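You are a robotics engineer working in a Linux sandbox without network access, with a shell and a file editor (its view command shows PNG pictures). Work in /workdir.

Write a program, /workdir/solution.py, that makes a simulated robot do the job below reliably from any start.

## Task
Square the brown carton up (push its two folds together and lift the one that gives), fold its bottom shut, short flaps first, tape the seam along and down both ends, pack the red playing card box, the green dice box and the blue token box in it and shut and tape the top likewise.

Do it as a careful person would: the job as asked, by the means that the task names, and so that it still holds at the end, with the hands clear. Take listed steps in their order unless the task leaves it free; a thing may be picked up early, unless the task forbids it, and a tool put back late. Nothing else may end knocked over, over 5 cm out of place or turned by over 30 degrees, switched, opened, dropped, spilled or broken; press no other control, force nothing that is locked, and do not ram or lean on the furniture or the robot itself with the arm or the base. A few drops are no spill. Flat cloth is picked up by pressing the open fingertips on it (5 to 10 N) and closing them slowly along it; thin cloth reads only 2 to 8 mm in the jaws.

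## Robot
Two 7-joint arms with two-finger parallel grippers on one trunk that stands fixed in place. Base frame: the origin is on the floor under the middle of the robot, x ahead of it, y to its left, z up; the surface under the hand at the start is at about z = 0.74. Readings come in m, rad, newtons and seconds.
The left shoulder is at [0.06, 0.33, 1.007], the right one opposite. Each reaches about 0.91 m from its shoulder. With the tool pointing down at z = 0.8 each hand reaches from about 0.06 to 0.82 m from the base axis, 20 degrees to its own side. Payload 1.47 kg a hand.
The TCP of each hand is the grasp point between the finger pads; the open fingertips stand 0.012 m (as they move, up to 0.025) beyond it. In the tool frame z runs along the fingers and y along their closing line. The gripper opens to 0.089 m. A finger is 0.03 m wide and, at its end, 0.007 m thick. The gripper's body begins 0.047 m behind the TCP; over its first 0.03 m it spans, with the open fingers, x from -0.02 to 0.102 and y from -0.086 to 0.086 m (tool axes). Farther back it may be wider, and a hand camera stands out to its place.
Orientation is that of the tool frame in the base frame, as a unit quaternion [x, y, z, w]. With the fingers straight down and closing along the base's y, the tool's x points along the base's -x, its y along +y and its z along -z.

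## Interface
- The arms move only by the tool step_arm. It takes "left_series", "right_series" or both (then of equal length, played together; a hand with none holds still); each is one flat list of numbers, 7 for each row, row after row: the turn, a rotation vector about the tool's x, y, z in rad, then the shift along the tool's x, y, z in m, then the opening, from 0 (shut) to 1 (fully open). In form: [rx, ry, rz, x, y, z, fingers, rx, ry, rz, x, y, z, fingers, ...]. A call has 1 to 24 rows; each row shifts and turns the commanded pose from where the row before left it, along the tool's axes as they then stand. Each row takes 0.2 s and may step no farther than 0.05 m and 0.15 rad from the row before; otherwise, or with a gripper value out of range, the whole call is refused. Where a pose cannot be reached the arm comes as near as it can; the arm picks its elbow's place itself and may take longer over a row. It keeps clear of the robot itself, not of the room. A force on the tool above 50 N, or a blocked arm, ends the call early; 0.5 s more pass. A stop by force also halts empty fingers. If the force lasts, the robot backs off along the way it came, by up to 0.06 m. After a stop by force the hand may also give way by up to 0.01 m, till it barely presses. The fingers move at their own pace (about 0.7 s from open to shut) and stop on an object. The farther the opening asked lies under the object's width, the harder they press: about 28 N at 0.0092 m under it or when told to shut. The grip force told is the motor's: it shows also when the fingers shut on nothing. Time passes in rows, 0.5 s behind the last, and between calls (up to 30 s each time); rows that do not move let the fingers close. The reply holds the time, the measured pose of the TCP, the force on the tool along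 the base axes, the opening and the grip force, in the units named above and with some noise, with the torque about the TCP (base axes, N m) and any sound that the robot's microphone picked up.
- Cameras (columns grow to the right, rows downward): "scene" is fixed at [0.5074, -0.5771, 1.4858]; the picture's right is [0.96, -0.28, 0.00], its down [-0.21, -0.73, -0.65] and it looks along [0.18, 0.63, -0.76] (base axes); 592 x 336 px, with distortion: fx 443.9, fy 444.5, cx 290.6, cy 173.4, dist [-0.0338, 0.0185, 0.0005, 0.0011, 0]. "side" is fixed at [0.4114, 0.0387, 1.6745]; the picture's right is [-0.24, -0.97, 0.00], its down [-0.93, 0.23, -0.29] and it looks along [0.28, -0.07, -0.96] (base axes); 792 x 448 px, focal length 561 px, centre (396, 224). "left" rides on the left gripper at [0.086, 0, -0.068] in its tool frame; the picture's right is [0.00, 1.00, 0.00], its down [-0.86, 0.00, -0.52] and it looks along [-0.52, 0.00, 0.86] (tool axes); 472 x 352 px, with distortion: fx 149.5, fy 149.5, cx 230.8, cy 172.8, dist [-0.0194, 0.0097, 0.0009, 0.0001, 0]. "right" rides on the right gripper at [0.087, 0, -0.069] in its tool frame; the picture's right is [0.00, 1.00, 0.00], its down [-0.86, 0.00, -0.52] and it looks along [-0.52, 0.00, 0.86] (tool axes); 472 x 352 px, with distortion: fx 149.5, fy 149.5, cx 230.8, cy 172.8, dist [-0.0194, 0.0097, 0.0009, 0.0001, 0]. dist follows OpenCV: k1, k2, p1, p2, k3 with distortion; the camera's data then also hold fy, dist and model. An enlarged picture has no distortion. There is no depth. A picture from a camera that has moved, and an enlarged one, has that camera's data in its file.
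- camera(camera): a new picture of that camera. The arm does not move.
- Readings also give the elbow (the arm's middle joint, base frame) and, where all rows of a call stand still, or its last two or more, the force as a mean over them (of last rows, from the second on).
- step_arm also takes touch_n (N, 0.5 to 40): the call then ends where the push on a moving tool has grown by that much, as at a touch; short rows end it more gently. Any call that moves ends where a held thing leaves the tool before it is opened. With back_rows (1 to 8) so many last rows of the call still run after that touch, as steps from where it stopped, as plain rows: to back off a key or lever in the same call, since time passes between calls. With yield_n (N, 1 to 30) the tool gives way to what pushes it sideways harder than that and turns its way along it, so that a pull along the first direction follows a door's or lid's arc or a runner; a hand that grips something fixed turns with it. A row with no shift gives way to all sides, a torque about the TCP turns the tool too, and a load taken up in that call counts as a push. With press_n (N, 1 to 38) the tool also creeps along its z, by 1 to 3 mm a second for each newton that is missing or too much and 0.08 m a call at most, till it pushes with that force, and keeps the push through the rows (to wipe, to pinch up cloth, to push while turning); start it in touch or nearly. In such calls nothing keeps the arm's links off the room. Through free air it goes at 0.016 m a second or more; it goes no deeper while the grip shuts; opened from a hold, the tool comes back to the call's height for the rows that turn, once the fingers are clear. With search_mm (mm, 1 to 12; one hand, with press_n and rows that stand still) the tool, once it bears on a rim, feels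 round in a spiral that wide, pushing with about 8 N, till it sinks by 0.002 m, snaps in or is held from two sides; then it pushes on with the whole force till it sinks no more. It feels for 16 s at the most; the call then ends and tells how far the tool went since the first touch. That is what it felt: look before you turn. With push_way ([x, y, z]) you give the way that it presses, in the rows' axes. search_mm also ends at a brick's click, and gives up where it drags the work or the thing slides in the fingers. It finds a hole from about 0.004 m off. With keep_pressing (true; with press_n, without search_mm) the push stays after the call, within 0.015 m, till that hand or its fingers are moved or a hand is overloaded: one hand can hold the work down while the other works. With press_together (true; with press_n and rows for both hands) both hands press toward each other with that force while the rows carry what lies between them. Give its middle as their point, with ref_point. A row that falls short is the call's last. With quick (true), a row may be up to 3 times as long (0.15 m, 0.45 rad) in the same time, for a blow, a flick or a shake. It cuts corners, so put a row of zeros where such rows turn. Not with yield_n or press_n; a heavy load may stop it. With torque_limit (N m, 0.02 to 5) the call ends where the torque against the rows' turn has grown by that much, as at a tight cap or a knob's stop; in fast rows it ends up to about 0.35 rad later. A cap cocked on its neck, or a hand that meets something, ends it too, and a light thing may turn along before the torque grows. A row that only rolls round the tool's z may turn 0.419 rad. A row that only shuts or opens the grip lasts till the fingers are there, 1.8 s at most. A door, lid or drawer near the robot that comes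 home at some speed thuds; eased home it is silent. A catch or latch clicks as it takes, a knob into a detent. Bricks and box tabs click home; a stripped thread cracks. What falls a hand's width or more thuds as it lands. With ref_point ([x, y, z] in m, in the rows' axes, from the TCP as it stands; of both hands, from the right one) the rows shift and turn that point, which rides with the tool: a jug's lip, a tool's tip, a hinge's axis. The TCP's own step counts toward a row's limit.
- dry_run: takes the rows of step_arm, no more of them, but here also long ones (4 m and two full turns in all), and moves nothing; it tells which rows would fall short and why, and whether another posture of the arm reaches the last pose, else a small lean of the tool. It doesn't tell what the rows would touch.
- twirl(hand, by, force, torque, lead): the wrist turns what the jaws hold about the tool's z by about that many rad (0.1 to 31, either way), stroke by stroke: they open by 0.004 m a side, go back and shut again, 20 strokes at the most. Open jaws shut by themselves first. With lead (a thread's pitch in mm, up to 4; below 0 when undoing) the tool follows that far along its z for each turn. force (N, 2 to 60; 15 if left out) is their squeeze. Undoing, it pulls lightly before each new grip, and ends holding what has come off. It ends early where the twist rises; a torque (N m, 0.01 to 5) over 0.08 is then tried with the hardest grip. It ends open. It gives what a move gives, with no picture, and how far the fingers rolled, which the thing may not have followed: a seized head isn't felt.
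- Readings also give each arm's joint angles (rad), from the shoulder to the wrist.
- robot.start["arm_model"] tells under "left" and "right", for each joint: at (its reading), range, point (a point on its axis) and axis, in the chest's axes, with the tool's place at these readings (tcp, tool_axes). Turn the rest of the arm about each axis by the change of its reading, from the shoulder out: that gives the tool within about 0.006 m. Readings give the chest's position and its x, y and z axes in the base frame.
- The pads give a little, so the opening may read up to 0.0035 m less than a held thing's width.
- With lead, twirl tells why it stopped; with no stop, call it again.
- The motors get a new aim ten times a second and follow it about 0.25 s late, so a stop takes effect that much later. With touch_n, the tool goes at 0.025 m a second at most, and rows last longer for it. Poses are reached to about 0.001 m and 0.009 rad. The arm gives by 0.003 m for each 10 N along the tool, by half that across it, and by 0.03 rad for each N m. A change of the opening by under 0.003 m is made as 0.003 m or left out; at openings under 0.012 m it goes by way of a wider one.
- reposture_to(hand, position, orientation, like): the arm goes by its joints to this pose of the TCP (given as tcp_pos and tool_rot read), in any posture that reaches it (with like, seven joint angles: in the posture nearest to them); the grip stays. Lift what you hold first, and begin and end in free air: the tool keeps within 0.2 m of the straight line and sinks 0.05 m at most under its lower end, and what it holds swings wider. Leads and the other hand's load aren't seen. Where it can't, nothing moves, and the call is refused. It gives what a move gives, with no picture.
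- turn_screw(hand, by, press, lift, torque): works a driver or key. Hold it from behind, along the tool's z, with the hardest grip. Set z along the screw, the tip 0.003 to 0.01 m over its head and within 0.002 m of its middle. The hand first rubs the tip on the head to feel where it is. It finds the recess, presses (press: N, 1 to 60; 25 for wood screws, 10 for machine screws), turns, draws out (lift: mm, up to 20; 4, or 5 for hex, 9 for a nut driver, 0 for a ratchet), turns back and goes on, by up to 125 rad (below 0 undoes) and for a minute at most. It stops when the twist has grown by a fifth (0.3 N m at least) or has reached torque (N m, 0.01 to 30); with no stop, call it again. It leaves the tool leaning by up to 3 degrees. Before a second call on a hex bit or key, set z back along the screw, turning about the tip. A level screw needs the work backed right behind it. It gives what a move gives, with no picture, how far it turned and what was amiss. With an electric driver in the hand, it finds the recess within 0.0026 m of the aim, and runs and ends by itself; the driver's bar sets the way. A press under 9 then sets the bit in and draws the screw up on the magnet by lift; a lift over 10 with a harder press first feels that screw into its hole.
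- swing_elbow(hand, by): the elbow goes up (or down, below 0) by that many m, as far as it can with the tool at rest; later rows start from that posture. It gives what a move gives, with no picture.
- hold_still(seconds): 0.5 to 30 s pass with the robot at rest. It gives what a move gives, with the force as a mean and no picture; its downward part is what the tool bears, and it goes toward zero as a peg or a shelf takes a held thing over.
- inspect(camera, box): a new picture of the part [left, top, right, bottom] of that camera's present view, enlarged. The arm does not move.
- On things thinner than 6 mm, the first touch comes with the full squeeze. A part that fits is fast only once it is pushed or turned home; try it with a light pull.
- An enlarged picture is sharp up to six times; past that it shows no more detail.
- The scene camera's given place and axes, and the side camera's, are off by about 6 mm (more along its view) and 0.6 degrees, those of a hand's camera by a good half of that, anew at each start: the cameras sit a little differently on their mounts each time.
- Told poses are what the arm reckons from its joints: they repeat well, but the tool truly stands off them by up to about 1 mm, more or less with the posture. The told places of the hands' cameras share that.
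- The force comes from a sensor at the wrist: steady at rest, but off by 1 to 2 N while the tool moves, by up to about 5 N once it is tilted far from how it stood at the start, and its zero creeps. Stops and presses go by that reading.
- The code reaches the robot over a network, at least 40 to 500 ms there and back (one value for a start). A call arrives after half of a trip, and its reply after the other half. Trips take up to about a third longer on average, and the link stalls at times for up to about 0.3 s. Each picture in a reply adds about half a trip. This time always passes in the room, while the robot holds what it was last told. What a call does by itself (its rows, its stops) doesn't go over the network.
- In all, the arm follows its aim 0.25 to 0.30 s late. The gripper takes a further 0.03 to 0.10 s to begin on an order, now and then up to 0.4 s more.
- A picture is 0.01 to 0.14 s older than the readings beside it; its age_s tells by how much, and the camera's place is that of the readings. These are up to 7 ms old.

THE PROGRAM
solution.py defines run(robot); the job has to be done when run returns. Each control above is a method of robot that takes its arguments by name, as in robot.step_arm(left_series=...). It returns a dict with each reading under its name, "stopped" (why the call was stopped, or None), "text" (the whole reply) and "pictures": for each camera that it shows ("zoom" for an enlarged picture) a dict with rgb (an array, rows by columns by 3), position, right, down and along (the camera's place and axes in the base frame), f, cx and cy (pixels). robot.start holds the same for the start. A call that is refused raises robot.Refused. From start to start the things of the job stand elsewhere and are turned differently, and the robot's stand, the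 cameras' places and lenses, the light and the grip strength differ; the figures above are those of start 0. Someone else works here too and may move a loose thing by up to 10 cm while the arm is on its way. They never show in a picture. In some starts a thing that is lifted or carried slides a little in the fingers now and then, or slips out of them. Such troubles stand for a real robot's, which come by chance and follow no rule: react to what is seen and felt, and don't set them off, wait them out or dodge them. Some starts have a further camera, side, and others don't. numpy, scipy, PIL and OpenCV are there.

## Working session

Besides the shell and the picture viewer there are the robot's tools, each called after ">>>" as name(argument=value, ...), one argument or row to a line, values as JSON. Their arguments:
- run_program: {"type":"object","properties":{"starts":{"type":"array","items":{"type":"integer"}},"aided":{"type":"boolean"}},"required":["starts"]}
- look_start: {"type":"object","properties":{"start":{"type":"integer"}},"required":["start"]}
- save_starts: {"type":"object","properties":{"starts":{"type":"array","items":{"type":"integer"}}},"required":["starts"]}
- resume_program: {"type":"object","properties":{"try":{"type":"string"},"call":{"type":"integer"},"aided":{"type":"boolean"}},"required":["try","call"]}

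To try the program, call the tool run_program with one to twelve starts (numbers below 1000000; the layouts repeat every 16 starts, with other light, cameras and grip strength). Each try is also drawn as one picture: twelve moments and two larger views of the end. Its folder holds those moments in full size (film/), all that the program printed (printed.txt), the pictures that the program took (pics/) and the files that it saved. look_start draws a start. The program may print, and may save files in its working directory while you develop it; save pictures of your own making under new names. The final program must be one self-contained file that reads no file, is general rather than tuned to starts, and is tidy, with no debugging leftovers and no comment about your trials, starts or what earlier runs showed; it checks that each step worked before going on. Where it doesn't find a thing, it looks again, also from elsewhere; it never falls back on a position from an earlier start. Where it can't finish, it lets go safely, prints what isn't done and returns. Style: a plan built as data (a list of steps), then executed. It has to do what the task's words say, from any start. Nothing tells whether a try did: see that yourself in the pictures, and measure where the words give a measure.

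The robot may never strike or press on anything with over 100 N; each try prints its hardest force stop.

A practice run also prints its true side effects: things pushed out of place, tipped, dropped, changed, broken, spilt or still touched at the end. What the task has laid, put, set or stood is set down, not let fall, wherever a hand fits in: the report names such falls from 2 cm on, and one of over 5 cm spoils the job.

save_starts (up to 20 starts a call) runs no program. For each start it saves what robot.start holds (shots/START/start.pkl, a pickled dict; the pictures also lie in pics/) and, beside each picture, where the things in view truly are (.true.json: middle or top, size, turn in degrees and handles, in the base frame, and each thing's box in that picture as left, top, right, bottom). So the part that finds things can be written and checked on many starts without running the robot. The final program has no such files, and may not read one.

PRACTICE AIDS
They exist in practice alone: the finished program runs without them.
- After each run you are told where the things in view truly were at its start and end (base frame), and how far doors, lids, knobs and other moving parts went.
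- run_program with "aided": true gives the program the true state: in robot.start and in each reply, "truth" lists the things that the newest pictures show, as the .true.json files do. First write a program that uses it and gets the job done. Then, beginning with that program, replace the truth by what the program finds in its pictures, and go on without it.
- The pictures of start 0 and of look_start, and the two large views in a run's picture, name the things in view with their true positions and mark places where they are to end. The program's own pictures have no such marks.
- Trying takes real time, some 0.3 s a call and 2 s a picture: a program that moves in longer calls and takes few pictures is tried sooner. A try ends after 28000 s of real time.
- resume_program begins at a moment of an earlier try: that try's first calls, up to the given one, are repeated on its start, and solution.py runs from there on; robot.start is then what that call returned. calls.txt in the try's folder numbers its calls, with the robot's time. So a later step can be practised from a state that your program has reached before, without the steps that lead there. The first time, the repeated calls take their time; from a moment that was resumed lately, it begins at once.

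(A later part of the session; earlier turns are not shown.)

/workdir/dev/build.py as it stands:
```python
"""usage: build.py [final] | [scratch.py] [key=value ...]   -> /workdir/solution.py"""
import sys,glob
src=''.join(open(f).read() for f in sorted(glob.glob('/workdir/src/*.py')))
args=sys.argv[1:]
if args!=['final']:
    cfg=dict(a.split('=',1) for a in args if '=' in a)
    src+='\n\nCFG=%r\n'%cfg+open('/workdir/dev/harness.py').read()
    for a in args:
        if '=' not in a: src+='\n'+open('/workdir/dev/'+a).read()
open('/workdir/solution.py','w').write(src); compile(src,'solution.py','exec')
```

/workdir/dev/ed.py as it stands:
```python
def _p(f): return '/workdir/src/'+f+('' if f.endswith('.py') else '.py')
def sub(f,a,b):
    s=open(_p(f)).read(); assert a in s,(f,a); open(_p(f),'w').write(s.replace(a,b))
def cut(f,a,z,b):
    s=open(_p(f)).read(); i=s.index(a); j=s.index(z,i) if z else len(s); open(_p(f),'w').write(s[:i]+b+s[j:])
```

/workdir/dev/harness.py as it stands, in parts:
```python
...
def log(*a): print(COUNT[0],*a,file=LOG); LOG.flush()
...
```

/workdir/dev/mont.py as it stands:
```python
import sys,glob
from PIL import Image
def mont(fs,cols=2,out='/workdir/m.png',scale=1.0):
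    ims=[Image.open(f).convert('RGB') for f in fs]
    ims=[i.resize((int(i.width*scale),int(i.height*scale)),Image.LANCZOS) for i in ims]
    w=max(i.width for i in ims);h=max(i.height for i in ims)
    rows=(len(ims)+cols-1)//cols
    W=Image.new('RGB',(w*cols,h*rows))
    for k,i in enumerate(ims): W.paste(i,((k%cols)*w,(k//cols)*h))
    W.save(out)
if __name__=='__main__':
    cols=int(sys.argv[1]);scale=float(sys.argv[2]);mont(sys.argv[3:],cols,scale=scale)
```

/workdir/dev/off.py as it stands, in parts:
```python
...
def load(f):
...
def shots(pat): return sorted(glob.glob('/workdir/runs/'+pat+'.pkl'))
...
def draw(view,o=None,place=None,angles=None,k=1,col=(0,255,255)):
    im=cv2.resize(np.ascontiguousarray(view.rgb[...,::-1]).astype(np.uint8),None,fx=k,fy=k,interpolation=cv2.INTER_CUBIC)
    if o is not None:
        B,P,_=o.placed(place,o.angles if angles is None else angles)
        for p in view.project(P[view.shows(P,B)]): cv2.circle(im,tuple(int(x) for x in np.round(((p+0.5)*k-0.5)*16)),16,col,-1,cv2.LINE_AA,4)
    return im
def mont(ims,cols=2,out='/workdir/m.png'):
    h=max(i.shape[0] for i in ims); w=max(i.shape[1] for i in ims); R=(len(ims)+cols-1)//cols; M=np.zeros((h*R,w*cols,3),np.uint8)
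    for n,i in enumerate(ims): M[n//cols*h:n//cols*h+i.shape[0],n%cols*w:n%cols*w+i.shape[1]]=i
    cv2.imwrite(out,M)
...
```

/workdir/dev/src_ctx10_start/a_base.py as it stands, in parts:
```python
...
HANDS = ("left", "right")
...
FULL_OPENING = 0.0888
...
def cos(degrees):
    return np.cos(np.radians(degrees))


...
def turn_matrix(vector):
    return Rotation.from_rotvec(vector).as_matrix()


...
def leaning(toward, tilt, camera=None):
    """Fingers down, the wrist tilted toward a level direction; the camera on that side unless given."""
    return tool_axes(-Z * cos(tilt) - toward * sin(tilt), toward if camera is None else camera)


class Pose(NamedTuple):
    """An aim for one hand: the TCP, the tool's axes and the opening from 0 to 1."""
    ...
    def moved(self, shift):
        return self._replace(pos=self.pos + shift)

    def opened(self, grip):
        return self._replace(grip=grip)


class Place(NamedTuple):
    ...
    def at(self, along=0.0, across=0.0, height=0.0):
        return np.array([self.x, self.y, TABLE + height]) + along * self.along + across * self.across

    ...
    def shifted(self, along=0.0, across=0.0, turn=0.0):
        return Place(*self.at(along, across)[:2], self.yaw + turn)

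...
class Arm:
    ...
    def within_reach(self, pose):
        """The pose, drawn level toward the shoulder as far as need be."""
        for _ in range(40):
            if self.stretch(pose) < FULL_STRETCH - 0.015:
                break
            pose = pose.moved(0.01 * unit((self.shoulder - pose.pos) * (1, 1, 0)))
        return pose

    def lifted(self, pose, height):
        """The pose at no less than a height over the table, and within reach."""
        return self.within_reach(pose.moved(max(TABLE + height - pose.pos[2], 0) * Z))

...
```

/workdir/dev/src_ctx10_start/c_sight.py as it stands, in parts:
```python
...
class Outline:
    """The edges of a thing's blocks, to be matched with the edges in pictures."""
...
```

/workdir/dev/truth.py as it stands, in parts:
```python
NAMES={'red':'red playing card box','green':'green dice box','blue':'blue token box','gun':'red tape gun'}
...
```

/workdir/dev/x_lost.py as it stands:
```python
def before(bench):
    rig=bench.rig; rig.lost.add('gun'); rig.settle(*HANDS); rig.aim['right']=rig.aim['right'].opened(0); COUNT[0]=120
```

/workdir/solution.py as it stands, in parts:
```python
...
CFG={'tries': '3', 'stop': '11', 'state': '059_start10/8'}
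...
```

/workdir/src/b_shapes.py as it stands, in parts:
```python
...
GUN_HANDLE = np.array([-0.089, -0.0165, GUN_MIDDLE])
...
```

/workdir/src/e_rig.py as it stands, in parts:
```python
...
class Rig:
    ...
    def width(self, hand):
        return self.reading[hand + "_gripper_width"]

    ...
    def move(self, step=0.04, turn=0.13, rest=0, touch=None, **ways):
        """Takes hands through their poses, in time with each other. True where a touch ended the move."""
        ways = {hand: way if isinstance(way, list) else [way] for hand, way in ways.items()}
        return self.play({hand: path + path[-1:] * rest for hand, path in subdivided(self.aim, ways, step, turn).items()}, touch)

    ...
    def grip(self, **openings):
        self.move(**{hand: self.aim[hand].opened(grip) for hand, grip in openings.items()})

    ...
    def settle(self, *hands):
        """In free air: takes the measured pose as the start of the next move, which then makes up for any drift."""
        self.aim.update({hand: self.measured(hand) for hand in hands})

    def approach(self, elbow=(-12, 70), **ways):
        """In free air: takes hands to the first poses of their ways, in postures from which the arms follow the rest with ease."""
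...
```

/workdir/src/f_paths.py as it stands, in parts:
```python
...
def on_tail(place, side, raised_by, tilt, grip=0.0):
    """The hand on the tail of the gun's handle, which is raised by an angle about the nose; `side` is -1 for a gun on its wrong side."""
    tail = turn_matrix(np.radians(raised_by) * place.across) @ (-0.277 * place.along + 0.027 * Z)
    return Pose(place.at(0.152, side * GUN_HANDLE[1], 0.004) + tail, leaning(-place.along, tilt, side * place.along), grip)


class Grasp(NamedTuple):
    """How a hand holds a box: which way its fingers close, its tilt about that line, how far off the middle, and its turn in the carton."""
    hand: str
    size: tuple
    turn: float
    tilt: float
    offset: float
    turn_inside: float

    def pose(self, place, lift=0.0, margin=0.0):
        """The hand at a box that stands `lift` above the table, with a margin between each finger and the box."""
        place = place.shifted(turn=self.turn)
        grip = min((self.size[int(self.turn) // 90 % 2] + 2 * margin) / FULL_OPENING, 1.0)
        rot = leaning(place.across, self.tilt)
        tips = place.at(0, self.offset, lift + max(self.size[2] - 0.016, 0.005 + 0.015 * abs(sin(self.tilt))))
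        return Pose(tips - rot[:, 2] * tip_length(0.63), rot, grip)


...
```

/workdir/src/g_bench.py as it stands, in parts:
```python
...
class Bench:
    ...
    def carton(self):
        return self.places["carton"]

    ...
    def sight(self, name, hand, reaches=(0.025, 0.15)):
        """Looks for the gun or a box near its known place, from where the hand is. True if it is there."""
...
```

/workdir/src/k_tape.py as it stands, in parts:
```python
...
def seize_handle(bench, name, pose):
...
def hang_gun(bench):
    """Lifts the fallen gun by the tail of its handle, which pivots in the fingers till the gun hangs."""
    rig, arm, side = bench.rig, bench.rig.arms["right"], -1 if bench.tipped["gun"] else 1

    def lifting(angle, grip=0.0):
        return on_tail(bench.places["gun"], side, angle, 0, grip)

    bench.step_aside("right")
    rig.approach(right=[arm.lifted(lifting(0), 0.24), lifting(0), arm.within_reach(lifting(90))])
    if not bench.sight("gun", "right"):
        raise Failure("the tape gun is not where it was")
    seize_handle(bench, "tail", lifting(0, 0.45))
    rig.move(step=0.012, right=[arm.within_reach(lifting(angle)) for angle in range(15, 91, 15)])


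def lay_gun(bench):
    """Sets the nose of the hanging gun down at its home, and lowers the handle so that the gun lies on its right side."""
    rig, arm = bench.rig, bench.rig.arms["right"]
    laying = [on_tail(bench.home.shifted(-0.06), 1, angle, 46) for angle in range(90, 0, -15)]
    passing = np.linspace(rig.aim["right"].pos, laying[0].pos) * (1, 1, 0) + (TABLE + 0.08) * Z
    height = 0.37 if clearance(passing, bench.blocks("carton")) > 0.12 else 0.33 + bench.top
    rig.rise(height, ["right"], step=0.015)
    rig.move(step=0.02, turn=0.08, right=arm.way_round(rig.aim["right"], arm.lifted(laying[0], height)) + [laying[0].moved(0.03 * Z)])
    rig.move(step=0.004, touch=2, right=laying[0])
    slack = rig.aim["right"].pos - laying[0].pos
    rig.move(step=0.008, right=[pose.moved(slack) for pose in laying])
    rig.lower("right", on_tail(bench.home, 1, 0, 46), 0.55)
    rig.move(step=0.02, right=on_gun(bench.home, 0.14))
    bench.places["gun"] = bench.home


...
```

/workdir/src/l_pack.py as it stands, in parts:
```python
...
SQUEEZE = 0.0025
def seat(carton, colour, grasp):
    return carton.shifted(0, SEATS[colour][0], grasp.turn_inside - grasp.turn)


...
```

>>> resume_program(
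  try="059_start10",
  call=120,
  aided=true,
)

```text
start 10: the program ran to its end; ended at 316 s after 23 calls; force stops 0; side effects: tt spool0 was pushed out of place; picture: runs/061_start10/film.png
truly, at the start (base frame, m): brown carton middle [0.502, -0.204, 0.742], turned -112.0 degrees; red playing card box middle [0.503, -0.025, 0.75], turned 31.0 degrees; brown carton inside top [0.465, -0.189, 0.813], turned -112.0 degrees; green dice box middle [0.72, -0.207, 0.758], turned 66.0 degrees; blue token box middle [0.663, -0.098, 0.756], turned 173.0 degrees; brown carton back bottom flap middle [0.374, -0.304, 0.751], turned to 0.0 degrees (shut 90.0, open 0.0); brown carton back wall middle [0.45, -0.334, 0.751], turned to 178.0 degrees (shut 90.0, open 0.0); brown carton right bottom flap middle [0.367, -0.333, 0.744], turned to -0.0 degrees (shut 90.0, open 0.0); brown carton right wall middle [0.439, -0.362, 0.744], turned to 2.0 degrees (shut 90.0, open 0.0); brown carton left bottom flap middle [0.441, -0.147, 0.748], turned to 0.0 degrees (shut 90.0, open 0.0); brown carton back top flap middle [0.525, -0.364, 0.751], turned to 0.0 degrees (shut 90.0, open 0.0); brown carton right top flap middle [0.511, -0.39, 0.744], turned to -0.0 degrees (shut 90.0, open 0.0); brown carton left wall middle [0.513, -0.176, 0.748], turned to 2.0 degrees (shut 90.0, open 0.0); brown carton front bottom flap middle [0.426, -0.174, 0.742], turned to 0.0 degrees (shut 90.0, open 0.0); brown carton front top flap middle [0.577, -0.234, 0.742], turned to 0.0 degrees (shut 90.0, open 0.0); brown carton left top flap middle [0.585, -0.205, 0.748], turned to 0.0 degrees (shut 90.0, open 0.0)
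truly, at the end (base frame, m): brown carton middle [0.398, -0.272, 0.856], turned -82.0 degrees; red playing card box middle [0.503, -0.025, 0.75], turned 31.0 degrees; brown carton inside top [0.469, -0.262, 0.896], turned -82.0 degrees; green dice box middle [0.72, -0.207, 0.758], turned 66.0 degrees; blue token box middle [0.663, -0.098, 0.756], turned 173.0 degrees; valve spool middle [0.416, -0.833, 0.764], turned -98.0 degrees; red tape gun middle [0.477, -0.738, 0.769], turned 101.0 degrees; faucet lever middle [0.569, -0.803, 0.771], turned -98.0 degrees; white washer middle [0.491, -0.773, 0.75], turned 0.0 degrees; valve spool middle [0.376, -0.788, 0.752], turned -100.0 degrees; faucet lever middle [0.562, -0.854, 0.771], turned -98.0 degrees; white washer middle [0.523, -0.816, 0.75], turned -111.0 degrees; drip grate middle [0.34, -0.993, 0.747], turned -98.0 degrees
truly, parts that move: brown carton back bottom flap turns from 90 (shut) to 0 (open) degrees: 0 at the start, 0 to 42.7 on the way, 42.7 at the end; brown carton back wall turns from 90 (shut) to 0 (open) degrees: 178 at the start, 88 to 178 on the way, 88 at the end; brown carton right bottom flap turns from 90 (shut) to 0 (open) degrees: -0 at the start, -0 to 88.4 on the way, 88.4 at the end; brown carton right wall turns from 90 (shut) to 0 (open) degrees: 2 at the start, 2 to 92 on the way, 92 at the end; brown carton left bottom flap turns from 90 (shut) to 0 (open) degrees: 0 at the start, 0 to 88.7 on the way, 88.7 at the end; brown carton back top flap turns from 90 (shut) to 0 (open) degrees: 0 at the start, 0 to 0.8 on the way, 0.8 at the end; brown carton right top flap turns from 90 (shut) to 0 (open) degrees: -0 at the start, -0 to -0 on the way, -0 at the end; brown carton left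 wall turns from 90 (shut) to 0 (open) degrees: 2 at the start, 2 to 92 on the way, 92 at the end
take the tape gun: the hand meets something above the handle
take the tape gun: the hand meets something above the handle
take the tape gun: the hand meets something above the handle
GAVE UP 8 take the tape gun
8@120 t 316 real 154
```

```bash
cd /workdir/dev; sed -n 3,10p ../runs/061_start10/log.txt | cut -c1-330; ls ../runs/061_start10/film; python -c "
import json,glob
for n in range(26):
  S={}
  for f in glob.glob('/workdir/shots/%d/pics/*.true.json'%n):
    d=json.load(open(f)); d=d if isinstance(d,list) else d.get('things',d)
    for t in d:
      if not any(k in t['name'] for k in('carton','box','washer','lever','spool')): S[t['name']]=([round(x,2) for x in t.get('centre',t.get('top',[]))],t.get('size'))
  if S: print(n,S)
" | cut -c1-250 | head
```

```text
122 SIGHT gun True tipped [  0.475  -0.736 100.732] err -0.8 2.5 -0.3
123 t254 take_gun>recover_gun>hang_gun L F[ 0.5  1.  -0.7] w88.6/0 e1.5 sw-1 q[0.  1.4 1.5] 
124 t259 take_gun>recover_gun>hang_gun R F[0.4 0.6 0.5] w0.0/21 e253.4 sw59 q[-0.9  1.8  0.9] 
125 t260 take_gun>recover_gun>hang_gun R F[ 0.1 -0.4  0.2] w0.0/20 e0.6 sw60 q[-1.   1.7  0.9] 
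126 SIGHT gun True tipped [  0.473  -0.736 100.46 ] err -1.9 3.0 -0.5
127 t270 take_gun>recover_gun>hang_gun R F[-0.5  1.1  3.1] w39.9/0 e46.2 sw60 q[-1.1  1.4  0.9] TEXT stopped in row 19 (right hand): the force on the tool changed by as much as was asked; the commanded pose now lies on the row's line, as far along as the tool got
127 TROUBLE Failure('the hand meets something above the handle') seize_handle:1649<hang_gun:1667<recover_gun:1697<take_gun:1706
128 t271 let_go>let_go>back_off L F[ 0.2  1.  -1.2] w88.6/0 e0.6 sw-1 q[0.  1.4 1.5] R F[ 0.3 -0.1  0.1] w39.9/0 e2.0 sw60 q[-1.1  1.4  0.9] 
00_246s.png
01_246s.png
02_260s.png
03_260s.png
04_276s.png
05_276s.png
06_291s.png
07_291s.png
08_311s.png
09_311s.png
10_316s.png
11_316s.png
1 {'red tape gun': ([0.6, -0.49, 0.77], [0.307, 0.125, 0.058])}
3 {'red tape gun': ([0.51, -0.68, 0.77], [0.307, 0.125, 0.058])}
4 {'red tape gun': ([0.54, -0.43, 0.77], [0.307, 0.125, 0.058])}
5 {'red tape gun': ([0.49, -0.65, 0.77], [0.307, 0.125, 0.058])}
7 {'red tape gun': ([0.4, -0.65, 0.77], [0.307, 0.125, 0.058])}
9 {'red tape gun': ([0.72, -0.46, 0.77], [0.307, 0.125, 0.058])}
13 {'red tape gun': ([0.48, -0.53, 0.77], [0.307, 0.125, 0.058])}
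```

```bash
cd /workdir/dev; cat > e5.py <<'E'
from ed import *
sub('k_tape','''    def lifting(angle, grip=0.0):
        return on_tail(bench.places["gun"], side, angle, 0, grip)''','''    def lifting(angle, grip=0.0):  # the hand's camera stays above the gun, where there is room
        return on_tail(bench.places["gun"], side, angle, min(side, 0) * 30 * cos(angle), grip)''')
E
python e5.py; python build.py x_lost.py tries=2 stop=11 state=059_start10/8
```

```text
(no output)
```

>>> resume_program(
  try="059_start10",
  call=120,
  aided=true,
)

```text
start 10: the program ran to its end; ended at 419 s after 32 calls; force stops 0; side effects: tt spool0 was pushed out of place; picture: runs/062_start10/film.png
truly, at the start (base frame, m): brown carton middle [0.502, -0.204, 0.742], turned -112.0 degrees; red playing card box middle [0.503, -0.025, 0.75], turned 31.0 degrees; brown carton inside top [0.465, -0.189, 0.813], turned -112.0 degrees; green dice box middle [0.72, -0.207, 0.758], turned 66.0 degrees; blue token box middle [0.663, -0.098, 0.756], turned 173.0 degrees; brown carton back bottom flap middle [0.374, -0.304, 0.751], turned to 0.0 degrees (shut 90.0, open 0.0); brown carton back wall middle [0.45, -0.334, 0.751], turned to 178.0 degrees (shut 90.0, open 0.0); brown carton right bottom flap middle [0.367, -0.333, 0.744], turned to -0.0 degrees (shut 90.0, open 0.0); brown carton right wall middle [0.439, -0.362, 0.744], turned to 2.0 degrees (shut 90.0, open 0.0); brown carton left bottom flap middle [0.441, -0.147, 0.748], turned to 0.0 degrees (shut 90.0, open 0.0); brown carton back top flap middle [0.525, -0.364, 0.751], turned to 0.0 degrees (shut 90.0, open 0.0); brown carton right top flap middle [0.511, -0.39, 0.744], turned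 to -0.0 degrees (shut 90.0, open 0.0); brown carton left wall middle [0.513, -0.176, 0.748], turned to 2.0 degrees (shut 90.0, open 0.0); brown carton front bottom flap middle [0.426, -0.174, 0.742], turned to 0.0 degrees (shut 90.0, open 0.0); brown carton front top flap middle [0.577, -0.234, 0.742], turned to 0.0 degrees (shut 90.0, open 0.0); brown carton left top flap middle [0.585, -0.205, 0.748], turned to 0.0 degrees (shut 90.0, open 0.0)
truly, at the end (base frame, m): brown carton middle [0.398, -0.272, 0.856], turned -82.0 degrees; red playing card box middle [0.503, -0.025, 0.75], turned 31.0 degrees; brown carton inside top [0.469, -0.262, 0.896], turned -82.0 degrees; green dice box middle [0.72, -0.207, 0.758], turned 66.0 degrees; blue token box middle [0.663, -0.098, 0.756], turned 173.0 degrees; faucet lever middle [0.562, -0.854, 0.771], turned -98.0 degrees; valve spool middle [0.416, -0.833, 0.764], turned -98.0 degrees; faucet lever middle [0.569, -0.803, 0.771], turned -98.0 degrees; white washer middle [0.523, -0.816, 0.75], turned -111.0 degrees; red tape gun middle [0.476, -0.736, 0.768], turned 101.0 degrees; valve spool middle [0.376, -0.788, 0.752], turned -100.0 degrees; drip grate middle [0.34, -0.993, 0.747], turned -98.0 degrees
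truly, parts that move: brown carton back bottom flap turns from 90 (shut) to 0 (open) degrees: 0 at the start, 0 to 42.7 on the way, 42.7 at the end; brown carton back wall turns from 90 (shut) to 0 (open) degrees: 178 at the start, 88 to 178 on the way, 88 at the end; brown carton right bottom flap turns from 90 (shut) to 0 (open) degrees: -0 at the start, -0 to 88.4 on the way, 88.4 at the end; brown carton right wall turns from 90 (shut) to 0 (open) degrees: 2 at the start, 2 to 92 on the way, 92 at the end; brown carton left bottom flap turns from 90 (shut) to 0 (open) degrees: 0 at the start, 0 to 88.7 on the way, 88.7 at the end; brown carton back top flap turns from 90 (shut) to 0 (open) degrees: 0 at the start, 0 to 0.8 on the way, 0.8 at the end; brown carton right top flap turns from 90 (shut) to 0 (open) degrees: -0 at the start, -0 to -0 on the way, -0 at the end; brown carton left wall turns from 90 (shut) to 0 (open) degrees: 2 at the start, 2 to 92 on the way, 92 at the end
take the tape gun: the tape gun is not where it was
take the tape gun: the tape gun is not where it was
GAVE UP 8 take the tape gun
8@120 t 419 real 519
```

```bash
cd /workdir/dev; sed -n 3,40p ../runs/062_start10/log.txt | grep -v "^... t" | cut -c1-130; cat > t_s2.py <<'E'
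from off import *
import off
_s=spot; _r=Outline.refine; ims=[]
def sp(*a):
    r=_s(*a); print(' spot',np.round(r[0],3),'%.2f'%r[1],end=''); return r
def rf(o,v,*a):
    r=_r(o,v,*a); print(' fit',np.round(r.place,3),'%.2f'%r.support); ims.append(cv2.resize(draw(v[0],o,r.place),(400,300),interpolation=cv2.INTER_AREA)); return r
Outline.refine=rf; off.spot=sp
for f in [f for p in sys.argv[1:] for f in shots(p)]:
    d=load(f); b=d['bench']; v=d['views'][0]; name=d['tag']; b.rig.lost={name}; b.rig.picture=lambda *a:v; T=d['T'].get(NAMES[name])
    print(f[-22:],T and (T['centre'],T['yaw'],T.get('tilt'))); b.sight(name,v.hand,(.025,))
mont(ims,4)
E
python t_s2.py '062_start10/shot_012[67]*'
```

```text
122 SIGHT gun True tipped [  0.472  -0.737 100.828] err -3.3 1.6 -0.2
127 SIGHT gun False tipped [  0.472  -0.737 100.828] err -5.3 0.6 -0.2
127 TROUBLE Failure('the tape gun is not where it was') hang_gun:1666<recover_gun:1697<take_gun:1706
131 SIGHT gun False tipped [  0.472  -0.737 100.828] err -3.3 0.6 -0.2
136 SIGHT gun False tipped [  0.478  -0.754 100.   ] err 4.0 -16.0 -1.0
137 SIGHT gun False tipped [  0.47    0.214 100.   ] err -4.0 952.0 -1.0
141 SIGHT gun False tipped [  0.478  -0.758 100.   ] err ?
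142 SIGHT gun False tipped [  0.454   0.31  280.   ] err ?
146 SIGHT gun True tipped [  0.472  -0.736 100.894] err -2.1 1.0 -0.1
150 SIGHT gun False tipped [  0.472  -0.736 100.894] err -2.1 -0.0 -0.1
150 TROUBLE Failure('the tape gun is not where it was') hang_gun:1666<recover_gun:1697<take_gun:1706
rt10/shot_0127_gun.pkl ([0.477, -0.738, 0.769], 101.0, 178)
 spot [ 0.496 -0.773 20.   ] 0.00 fit [ 0.517 -0.756  7.923] 0.36
 spot [ 0.472 -0.781 40.   ] 0.00 fit [ 0.482 -0.8   45.017] 0.39
```

View /workdir/m.png

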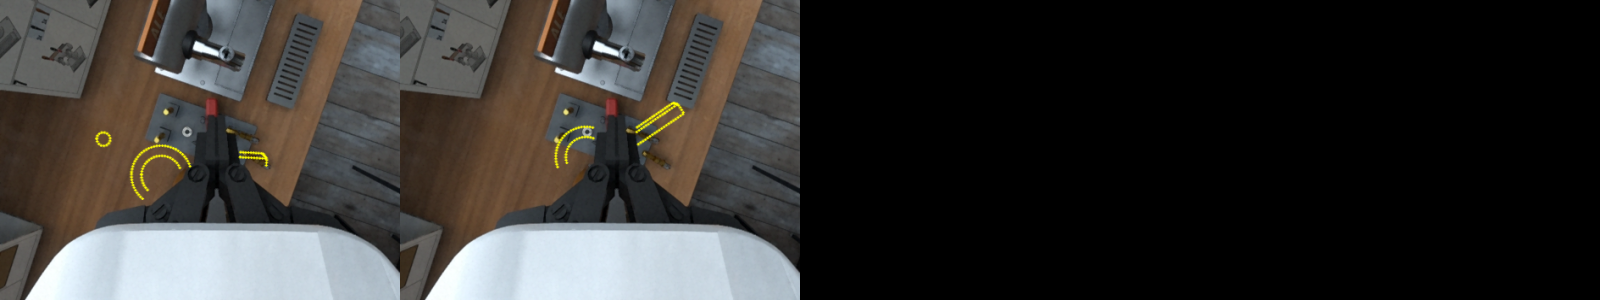

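```bash
cd /workdir/dev; python t_s2.py '062_start10/shot_0136*' '062_start10/shot_0141*' '061_start10/shot_0126*' '060_start10/shot_0131*'
```

```text
rt10/shot_0136_gun.pkl ([0.474, -0.738, 0.769], 101.0, 176)
 spot [ 0.454 -0.718 20.   ] 0.01 fit [ 0.444 -0.722 20.017] 0.40
 spot [  0.454  -0.758 190.   ] 0.01 fit [  0.435  -0.757 176.996] 0.27
rt10/shot_0141_gun.pkl None
 spot [  0.478  -0.758 100.   ] 0.00 fit [ 0.487 -0.741 96.021] 0.09
 spot [  0.478  -0.758 100.   ] 0.00 fit [ 0.463 -0.743 96.039] 0.10
rt10/shot_0126_gun.pkl ([0.475, -0.739, 0.769], 101.0, 177)
 spot [  0.485  -0.776 250.   ] 0.27 fit [  0.505  -0.792 262.388] 0.40
 spot [  0.473  -0.728 100.   ] 0.88 fit [  0.473  -0.736 100.453] 0.79
rt10/shot_0131_gun.pkl ([0.474, -0.738, 0.769], 101.0, 176)
 spot [  0.485  -0.776 250.   ] 0.27 fit [  0.502  -0.789 246.38 ] 0.36
 spot [  0.477  -0.736 100.   ] 0.88 fit [  0.473  -0.736 100.64 ] 0.70
```

View /workdir/m.png

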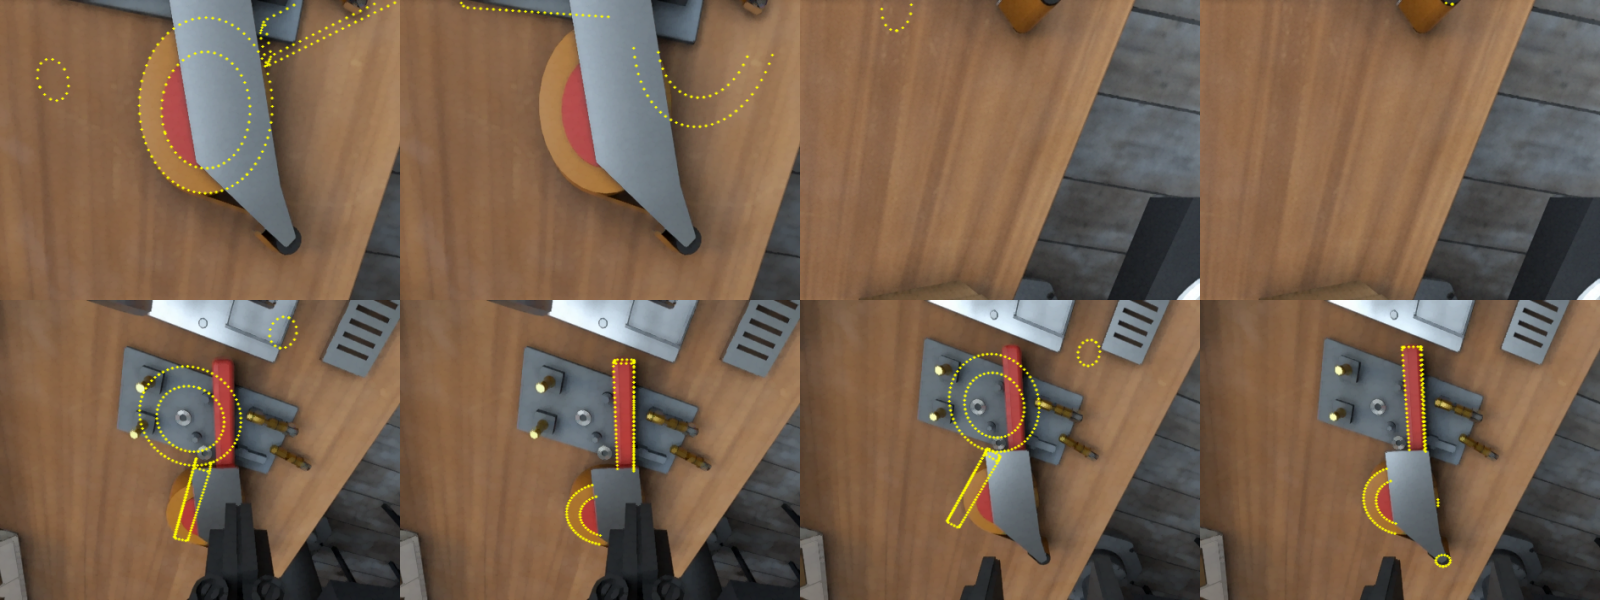

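```bash
cd /workdir/dev; cat > e6.py <<'E'
from ed import *
sub('k_tape','''    rig.approach(right=[arm.lifted(lifting(0), 0.24), lifting(0), arm.within_reach(lifting(90))])''','''    rig.approach(right=[arm.lifted(on_tail(bench.places["gun"], side, 35, 0), 0.3), lifting(0), arm.within_reach(lifting(90))])''')
sub('k_tape','''    seize_handle(bench, "tail"''','''    rig.move(right=arm.lifted(lifting(0, 0.45), 0.2))
    seize_handle(bench, "tail"''')
E
python e6.py; python build.py x_lost.py tries=2 stop=11 state=059_start10/8
```

```text
(no output)
```

>>> resume_program(
  try="059_start10",
  call=120,
  aided=true,
)

```text
start 10: the program ran to its end; ended at 473 s after 98 calls; force stops 0; side effects: tt washer0 tipped; tt spool0 was pushed out of place; picture: runs/063_start10/film.png
truly, at the start (base frame, m): brown carton middle [0.502, -0.204, 0.742], turned -112.0 degrees; red playing card box middle [0.503, -0.025, 0.75], turned 31.0 degrees; brown carton inside top [0.465, -0.189, 0.813], turned -112.0 degrees; green dice box middle [0.72, -0.207, 0.758], turned 66.0 degrees; blue token box middle [0.663, -0.098, 0.756], turned 173.0 degrees; brown carton back bottom flap middle [0.374, -0.304, 0.751], turned to 0.0 degrees (shut 90.0, open 0.0); brown carton back wall middle [0.45, -0.334, 0.751], turned to 178.0 degrees (shut 90.0, open 0.0); brown carton right bottom flap middle [0.367, -0.333, 0.744], turned to -0.0 degrees (shut 90.0, open 0.0); brown carton right wall middle [0.439, -0.362, 0.744], turned to 2.0 degrees (shut 90.0, open 0.0); brown carton left bottom flap middle [0.441, -0.147, 0.748], turned to 0.0 degrees (shut 90.0, open 0.0); brown carton back top flap middle [0.525, -0.364, 0.751], turned to 0.0 degrees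 (shut 90.0, open 0.0); brown carton right top flap middle [0.511, -0.39, 0.744], turned to -0.0 degrees (shut 90.0, open 0.0); brown carton left wall middle [0.513, -0.176, 0.748], turned to 2.0 degrees (shut 90.0, open 0.0); brown carton front bottom flap middle [0.426, -0.174, 0.742], turned to 0.0 degrees (shut 90.0, open 0.0); brown carton front top flap middle [0.577, -0.234, 0.742], turned to 0.0 degrees (shut 90.0, open 0.0); brown carton left top flap middle [0.585, -0.205, 0.748], turned to 0.0 degrees (shut 90.0, open 0.0)
truly, at the end (base frame, m): brown carton middle [0.398, -0.273, 0.856], turned -81.0 degrees; red playing card box middle [0.503, -0.025, 0.75], turned 31.0 degrees; brown carton inside top [0.469, -0.263, 0.896], turned -81.0 degrees; green dice box middle [0.72, -0.207, 0.758], turned 66.0 degrees; blue token box middle [0.663, -0.098, 0.756], turned 173.0 degrees; brown carton left bottom flap middle [0.46, -0.195, 0.898], turned to 90.0 degrees (shut 90.0, open 0.0); brown carton left wall middle [0.453, -0.16, 0.856], turned to 91.8 degrees (shut 90.0, open 0.0); brown carton front bottom flap middle [0.433, -0.268, 0.902], turned to 90.3 degrees (shut 90.0, open 0.0); brown carton right bottom flap middle [0.477, -0.326, 0.898], turned to 90.0 degrees (shut 90.0, open 0.0); brown carton back bottom flap middle [0.504, -0.253, 0.902], turned to 90.3 degrees (shut 90.0, open 0.0); brown carton left top flap middle [0.453, -0.16, 0.779], turned to -0.0 degrees (shut 90.0, open 0.0); brown carton right wall middle [0.484, -0.361, 0.856], turned to 91.8 degrees (shut 90.0, open 0.0); brown carton back wall middle [0.539, -0.247, 0.856], turned to 88.2 degrees (shut 90.0, open 0.0); brown carton front top flap middle [0.398, -0.273, 0.775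], turned to 0.7 degrees (shut 90.0, open 0.0); brown carton back top flap middle [0.539, -0.247, 0.775], turned to 0.9 degrees (shut 90.0, open 0.0); brown carton right top flap middle [0.484, -0.361, 0.779], turned to 0.0 degrees (shut 90.0, open 0.0)
truly, parts that move: brown carton back bottom flap turns from 90 (shut) to 0 (open) degrees: 0 at the start, 0 to 90.3 on the way, 90.3 at the end; brown carton back wall turns from 90 (shut) to 0 (open) degrees: 178 at the start, 88 to 178 on the way, 88.2 at the end; brown carton right bottom flap turns from 90 (shut) to 0 (open) degrees: -0 at the start, -0 to 90 on the way, 90 at the end; brown carton right wall turns from 90 (shut) to 0 (open) degrees: 2 at the start, 2 to 92 on the way, 91.8 at the end; brown carton left bottom flap turns from 90 (shut) to 0 (open) degrees: 0 at the start, 0 to 90.2 on the way, 90 at the end; brown carton back top flap turns from 90 (shut) to 0 (open) degrees: 0 at the start, 0 to 3.2 on the way, 0.9 at the end; brown carton right top flap turns from 90 (shut) to 0 (open) degrees: -0 at the start, -0 to -0 on the way, 0 at the end; brown carton left wall turns from 90 (shut) to 0 (open) degrees: 2 at the start, 2 to 92 on the way, 91.8 at the end
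8@120 9@154 10@207 11@218 t 472 real 614
```

```bash
cd /workdir/dev; sed -n 7,48p ../runs/063_start10/log.txt | sed 's/take_gun>recover_gun>//; s/stopped in row/row/; s/the force on the tool changed by as much as was asked.*/touch/' | cut -c1-150; python mont.py 4 0.6 ../runs/063_start10/film/0[1-4]*.png
```

```text
126 SIGHT gun True tipped [  0.477  -0.738 100.762] err -0.0 0.9 -0.2
127 t263 hang_gun R F[0.2 0.4 0.2] w39.9/0 e1.1 sw49 q[-1.4  1.1  1.3] 
128 t271 hang_gun R F[0.1 1.7 7.7] w40.3/0 e6.4 sw49 q[-1.7  0.9  1.5] 
129 t272 hang_gun R F[-5.1  3.2 11.8] w22.0/25 e7.5 sw49 q[-1.7  0.9  1.5] 
130 t278 hang_gun R F[ 0.1  0.6 -3.7] w22.0/25 e1.3 sw47 q[-1.1  1.2  1.3] 
131 t282 hang_gun R F[ 0.1 -0.3 -3.4] w22.0/25 e1.5 sw50 q[-0.7  1.5  1.4] 
132 t284 lay_gun R F[ 0.   0.3 -3.5] w22.0/25 e1.7 sw50 q[-0.6  1.7  1.3] 
133 t290 lay_gun R F[ 0.  1. -4.] w22.0/25 e1.4 sw80 q[-1.1  1.  -0.1] 
134 t291 lay_gun R F[ 0.4  1.1 -3.5] w22.0/24 e1.7 sw82 q[-1.1  0.9 -0.2] 
135 t293 lay_gun R F[ 0.2  0.6 -2.2] w22.0/25 e26.1 sw82 q[-1.1  0.9 -0.2] TEXT row 3 (right hand): touch
136 t298 lay_gun R F[-1.7  0.5  6.4] w22.0/25 e6.8 sw87 q[-1.1  0.9 -0.3] 
137 t304 lay_gun R F[-0.8  0.2  1.1] w22.0/25 e4.0 sw92 q[-1.2  0.9 -0.5] 
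138 t305 lay_gun R F[0.5 0.4 1.1] w22.0/25 e3.7 sw92 q[-1.2  0.9 -0.5] 
139 t311 lay_gun R F[0.7 0.  1.2] w22.0/25 e4.6 sw92 q[-1.4  0.7 -0.5] TEXT row 24 (right hand): touch
140 t312 lay_gun R F[0.  0.5 0.1] w48.6/0 e0.4 sw92 q[-1.4  0.7 -0.5] 
141 t315 lay_gun R F[0.  0.5 0.2] w48.6/0 e0.7 sw90 q[-1.3  0.8 -0.3] 
142 SIGHT gun True  [ 0.606 -0.6   14.519] err 1.8 0.7 0.5
143 t318 take_gun>rise R F[ 0.3  0.5 -0.1] w48.6/0 e2.5 sw92 q[-1.1  1.1 -0.3] 
144 t320 take_gun>approach>reposture R F[-0.2  0.6  0.2] w48.6/0 e18.6 sw59 q[-0.5  0.7 -0.6] 
145 t322 take_gun>approach R F[0.2 0.6 0.1] w48.6/0 e0.5 sw58 q[-0.5  0.7 -0.6] 
146 t324 take_gun R F[0.1 0.6 0. ] w48.6/0 e1.9 sw55 q[-0.7  0.4 -0.6] 
147 SIGHT gun True  [ 0.606 -0.6   14.557] err 1.7 1.5 0.6
148 t327 take_gun R F[-0.1  0.5  0. ] w48.6/0 e1.4 sw53 q[-0.7  0.2 -0.6] 
149 SIGHT gun True  [ 0.606 -0.6   14.61 ] err 2.4 1.5 0.6
150 t332 take_gun>seize_handle R F[0.1 0.5 0. ] w48.6/0 e1.2 sw52 q[-0.8  0.1 -0.7] 
151 t333 take_gun>seize_handle>seize R F[0. 1. 0.] w22.0/25 e1.1 sw52 q[-0.8  0.1 -0.7] 
152 t337 take_gun R F[ 0.3  0.5 -3.7] w22.0/25 e1.4 sw53 q[-0.7  0.2 -0.6] 
153 t343 take_gun R F[ 0.4  0.7 -4.2] w22.0/25 e0.9 sw30 q[-1.4  0.6 -1.8] 
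154 t344 take_gun R F[ 0.1  0.9 -3.5] w22.0/25 e1.4 sw30 q[-1.3  0.7 -1.9] 
154 ===== 9 tape the bottom
155 t346 tape>approach R F[ 0.3  0.6 -3.7] w22.0/25 e1.1 sw30 q[-1.3  0.7 -1.9] 
156 t350 tape>view_carton>stand_by L F[ 0.3  1.  -0.4] w88.6/0 e1.5 sw2 q[0.1 1.  1.4] 
157 FIT on flaps n1 at [  0.467  -0.259 -81.997] sup 0.64 {} ERR -1.4 0.1 -0.2 z -0.2 | walls 92 flaps [42, 88, 43, 89] 0.4s
158 HELD gun slip [ 1.8 -0.2  0.3] [-0.   0.1  0.5] err [ 0.4  1.5 -3.7]
159 t352 tape>approach>rise L F[ 0.   1.  -0.5] w88.6/0 e0.8 sw2 q[0.1 1.1 1.4] 
160 t356 tape>approach>reposture L F[-0.1  0.6 -0.4] w88.6/0 e119.1 sw24 q[-0.1  0.7 -0.5] 
161 t357 tape>approach L F[-0.1  0.3 -0.1] w66.5/0 e0.9 sw24 q[-0.1  0.6 -0.5] 
162 FIT on flaps n1 at [  0.468  -0.26  -81.816] sup 0.67 {} ERR -0.7 -1.1 -0.1 z -0.2 | walls 92 flaps [42, 88, 43, 89] 0.3s
163 t360 tape L F[-0.2  0.4 -0.2] w66.5/0 e1.0 sw25 q[-0.2  0.5 -0.5] 
164 t363 tape L F[-0.4  0.2  8. ] w26.2/2 e6.1 sw26 q[-0.2  0.4 -0.5] 
165 t365 tape>bear L F[ 0.2  0.3 11.9] w17.1/2 e9.5 sw26 q[-0.2  0.4 -0.5] 
166 t366 tape>bear L F[-0.7  1.6 14.7] w17.1/2 e11.7 sw26 q[-0.2  0.4 -0.5] 
```

View /workdir/m.png

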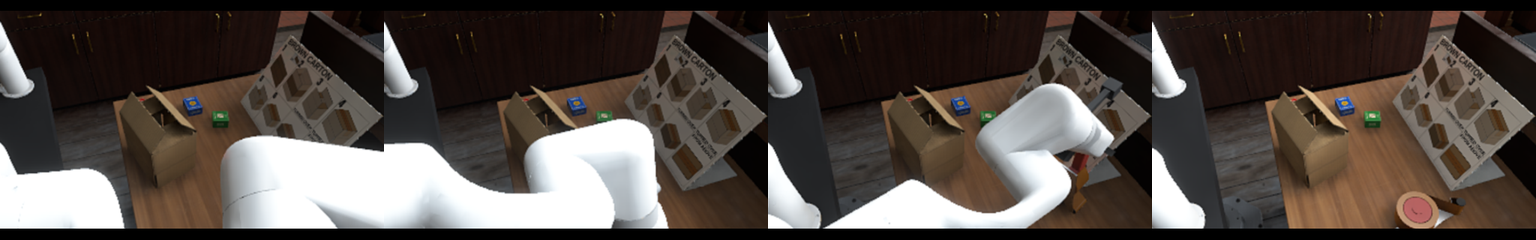

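```bash
cd /workdir/dev; cat > e7.py <<'E'
from ed import *
cut('f_paths','    tail = turn_matrix(','class Grasp','''    tail = turn_matrix(np.radians(raised_by) * place.across) @ (-0.277 * place.along + 0.026 * Z)
    rot = leaning(-place.along, tilt, side * place.along)
    return Pose(place.at(0.152, side * GUN_HANDLE[1], 0.004) + tail - 0.01 * rot[:, 2], rot, grip)


''')
sub('k_tape','[laying[0].moved(0.03 * Z)]','[laying[0].moved(0.04 * Z)]')
E
python e7.py
grep -n "^28[2-5] " ../runs/059_start11/log.txt | cut -c1-100
cat > x_drop.py <<'E'
DROPS=eval(CFG.get('drops','{}'))
def before(bench):
    if 'lost' in CFG:
        rig=bench.rig; rig.lost.add(CFG['lost']); rig.settle(*HANDS); COUNT[0]=int(CFG['call'])
        for h in HANDS: rig.aim[h]=rig.aim[h].opened(min(1,rig.width(h)/FULL_OPENING))
_set_in=set_in
def set_in(bench,colour):
    if DROPS.get(colour):
        a,c=DROPS[colour].pop(0); g=bench.grasp; rig=bench.rig; over=g.pose(seat(bench.carton.shifted(a,c),colour,g),0.2,-SQUEEZE)
        rig.approach(**{g.hand:[over]}); log('DROP',colour,a,c); rig.grip(**{g.hand:over.grip+.3})
    _set_in(bench,colour)
E
python build.py x_drop.py tries=6 stop=19 state=059_start11/16 lost=green call=284 "drops={'green':[(0.062,0.03)],'blue':[(0,0),(-0.115,0)]}"
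```

```text
274:282 t619 pack>approach R F[-0.2 -0.1 -0.5] w50.3/0 e145.2 sw0 q[0.  1.1 0.5] TEXT heard: thud | 
275:282 TROUBLE Failure('the green dice box is not between the fingers') check_holds:808<play:796<mo
276:283 t620 let_go>let_go>back_off L F[-0.4  0.6 -0.2] w88.7/0 e0.3 sw-3 q[0.  1.4 1.5] R F[-0.2 -0
277:284 t622 let_go>let_go>back_off L F[ 0.3  0.4 -0.5] w88.7/0 e0.5 sw-3 q[0.  1.4 1.5] R F[ 0.   0
278:285 t627 pack>pick_up>look_at_box R F[-0.2 -0.1 -0.7] w88.7/0 e0.9 sw1 q[-0.   1.4  1. ] 
```

>>> resume_program(
  try="059_start11",
  call=284,
  aided=true,
)

```text
start 11: the program ran to its end; ended at 1006 s after 131 calls; force stops 0; side effects: prize tokens was dropped, not set down; prize dice was dropped, not set down; picture: runs/064_start11/film.png
truly, at the start (base frame, m): brown carton middle [0.681, -0.155, 0.742], turned -91.0 degrees; red playing card box middle [0.428, -0.037, 0.75], turned 155.0 degrees; brown carton inside top [0.642, -0.154, 0.813], turned -91.0 degrees; green dice box middle [0.652, 0.015, 0.758], turned 151.0 degrees; blue token box middle [0.779, 0.001, 0.756], turned -75.0 degrees; brown carton back bottom flap middle [0.597, -0.293, 0.751], turned to 0.0 degrees (shut 90.0, open 0.0); brown carton left bottom flap middle [0.604, -0.123, 0.748], turned to 0.0 degrees (shut 90.0, open 0.0); brown carton right bottom flap middle [0.601, -0.324, 0.744], turned to -0.0 degrees (shut 90.0, open 0.0); brown carton front bottom flap middle [0.6, -0.153, 0.742], turned to 0.0 degrees (shut 90.0, open 0.0); brown carton left wall middle [0.682, -0.125, 0.748], turned to 2.0 degrees (shut 90.0, open 0.0); brown carton back wall middle [0.679, -0.295, 0.751], turned to 178.0 degrees (shut 90.0,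 open 0.0)
truly, at the end (base frame, m): brown carton middle [0.532, -0.236, 0.787], turned -76.0 degrees; red playing card box middle [0.463, -0.253, 0.753], turned 104.0 degrees; brown carton inside top [0.463, -0.254, 0.748], turned -76.0 degrees; green dice box middle [0.473, -0.322, 0.765], turned 103.0 degrees; blue token box middle [0.465, -0.197, 0.774], turned -111.0 degrees; brown carton left top flap middle [0.445, -0.187, 0.841], turned to 70.8 degrees (shut 90.0, open 0.0); brown carton right top flap middle [0.48, -0.317, 0.837], turned to 77.4 degrees (shut 90.0, open 0.0); brown carton back top flap middle [0.364, -0.276, 0.854], turned to -53.3 degrees (shut 90.0, open 0.0); brown carton front top flap middle [0.561, -0.229, 0.853], turned to -55.5 degrees (shut 90.0, open 0.0); brown carton left wall middle [0.437, -0.154, 0.787], turned to 91.3 degrees (shut 90.0, open 0.0); brown carton right wall middle [0.487, -0.351, 0.787], turned to 91.3 degrees (shut 90.0, open 0.0); brown carton back wall middle [0.392, -0.269, 0.787], turned to 88.7 degrees (shut 90.0, open 0.0); brown carton left bottom flap middle [0.445, -0.188, 0.745], turned to 89.7 degrees (shut 90.0, open 0.0); brown carton right bottom flap middle [0.479, -0.316, 0.745], turned to 89.7 degrees (shut 90.0, open 0.0); brown carton back bottom flap middle [0.427, -0.26, 0.742], turned to 90.0 degrees (shut 90.0, open 0.0); brown carton front bottom flap middle [0.498, -0.245, 0.742], turned to 90.0 degrees (shut 90.0, open 0.0)
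truly, parts that move: brown carton back bottom flap turns from 90 (shut) to 0 (open) degrees: 0 at the start, 0 to 90.3 on the way, 90 at the end; brown carton left bottom flap turns from 90 (shut) to 0 (open) degrees: 0 at the start, 0 to 164.7 on the way, 89.7 at the end; brown carton right bottom flap turns from 90 (shut) to 0 (open) degrees: -0 at the start, -0 to 167.2 on the way, 89.7 at the end; brown carton front bottom flap turns from 90 (shut) to 0 (open) degrees: 0 at the start, 0 to 90.4 on the way, 90 at the end; brown carton left wall turns from 90 (shut) to 0 (open) degrees: 2 at the start, 2 to 135 on the way, 91.3 at the end; brown carton back wall turns from 90 (shut) to 0 (open) degrees: 178 at the start, 45 to 178 on the way, 88.7 at the end; brown carton back top flap turns from 90 (shut) to 0 (open) degrees: 0 at the start, -101.2 to 3.3 on the way, -53.3 at the end; brown carton left top flap turns from 90 (shut) to 0 (open) degrees: 0 at the start, 0 to 118.7 on the way, 70.8 at the end
pack the green dice box: the green dice box is not between the fingers
pack the blue token box: the blue token box is not between the fingers
fold the top's short flaps: a flap is blocked
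fold the top's short flaps: a flap is blocked
fold the top's short flaps: a flap is blocked
fold the top's short flaps: a flap is blocked
fold the top's short flaps: a flap is blocked
fold the top's short flaps: a flap is blocked
GAVE UP 18 fold the top's short flaps
16@284 17@329 18@366 t 1006 real 812
```

```bash
cd /workdir/dev; grep -v "^... t" ../runs/064_start11/log.txt | sed -n 2,36p | cut -c1-150; ls ../runs/064_start11/ | grep -E "green|blue" | tr '\n' ' '
```

```text
284 ===== 16 pack the green dice box
287 FIT upright n2 at [  0.463  -0.252 -75.338] sup 0.84 {1: -53, 2: 0, 3: -56, 4: 0} ERR 0.7 0.3 0.2 z 0.1 | walls 91 flaps [-54, 0, -56, 0] 2.2s
291 SIGHT green True  [  0.509  -0.077 168.381] err 1.0 -0.9 1.4
291 GRASP green 2.0 right (0.052, 0.055, 0.036) way 180 tilt 0 off 0.004 in 0
296 SIGHT green True  [  0.508  -0.075 167.002] err -0.4 0.7 0.0
301 DROP green 0.062 0.03
302 TROUBLE Failure('the green dice box is not between the fingers') check_holds:826<play:817<move:792<grip:848<set_in:2204<pack:1986
307 FIT upright n2 at [  0.463  -0.252 -75.365] sup 0.84 {1: -53, 2: 0, 3: -55, 4: 0} ERR 0.9 0.1 0.3 z 0.1 | walls 91 flaps [-54, 0, -56, 0] 2.3s
311 SIGHT green False  [  0.509  -0.077 168.381] err 36.0 236.1 65.4
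316 SIGHT green False  [ 0.478 -0.334 10.   ] err 5.0 -21.0 87.0
317 SIGHT green False  [ 0.474 -0.29  90.   ] err 1.0 23.0 -13.0
321 SIGHT green False  [ 0.494 -0.318 20.   ] err 21.0 -5.0 -83.0
322 SIGHT green False  [ 0.45  -0.334 40.   ] err -23.0 -21.0 -63.0
326 SIGHT green True  [  0.475  -0.316 103.768] err 2.1 -3.4 0.8
329 SIGHT green True  [  0.473  -0.314 102.599] err 0.3 -1.4 -0.4
329 GRASP green 56.9 right (0.052, 0.055, 0.036) way 270 tilt -5 off -0.004 in 0
329 ===== 17 pack the blue token box
332 SIGHT blue True  [  0.78    0.    105.293] err 0.5 -0.9 0.3
332 GRASP blue 4.6 right (0.055, 0.07, 0.032) way 180 tilt -30 off 0.019 in 0
336 SIGHT blue True  [  0.781   0.003 105.511] err 1.6 1.6 0.5
341 DROP blue 0 0
342 TROUBLE Failure('the blue token box is not between the fingers') check_holds:826<play:817<move:792<grip:848<set_in:2204<pack:1986
347 FIT upright n2 at [  0.463  -0.252 -75.397] sup 0.86 {1: -53, 2: 0, 3: -55, 4: 0} ERR 0.9 0.1 0.4 z 0.1 | walls 91 flaps [-53, 0, -56, 0] 2.2s
353 SIGHT blue False  [  0.78    0.    105.293] err 314.5 198.1 34.3
358 SIGHT blue False  [ 0.438 -0.194  0.   ] err -27.0 4.0 -71.0
359 SIGHT blue False  [  0.482  -0.198 140.   ] err 17.0 0.0 69.0
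363 SIGHT blue True  [ 0.463 -0.191 76.659] err -2.0 7.4 5.7
366 SIGHT blue True  [ 0.466 -0.196 73.894] err 0.7 1.7 2.9
366 GRASP blue 70.9 right (0.055, 0.07, 0.032) way 180 tilt 0 off -0.019 in 0
366 ===== 18 fold the top's short flaps
369 FIT upright n2 at [  0.463  -0.252 -75.444] sup 0.84 {4: 0, 2: 0} ERR 1.0 0.1 0.3 z 0.1 | walls 91 flaps [-53, 0, -56, 0] 2.4s
373 TROUBLE Failure('a flap is blocked') bend_flaps:1594<fold_short_flaps:1604
378 FIT upright n2 at [  0.463  -0.252 -75.46 ] sup 0.86 {4: 64, 2: 70} ERR 1.0 -0.0 0.3 z 0.1 | walls 91 flaps [-53, 70, -56, 64] 2.4s
381 TROUBLE Failure('a flap is blocked') bend_flaps:1594<fold_short_flaps:1604
386 FIT upright n2 at [  0.463  -0.252 -75.494] sup 0.85 {4: 66, 2: 74} ERR 0.8 0.1 0.3 z 0.1 | walls 91 flaps [-53, 74, -56, 67] 2.3s
shot_0291_green.pkl shot_0296_green.pkl shot_0311_green.pkl shot_0316_green.pkl shot_0317_green.pkl shot_0321_green.pkl shot_0322_green.pkl shot_0326_green.pkl shot_0329_green.pkl shot_0332_blue.pkl shot_0336_blue.pkl shot_0353_blue.pkl shot_0358_blue.pkl shot_0359_blue.pkl shot_0363_blue.pkl shot_0366_blue.pkl 
```

```bash
cd /workdir/dev; python build.py tries=5
```

```text
(no output)
```

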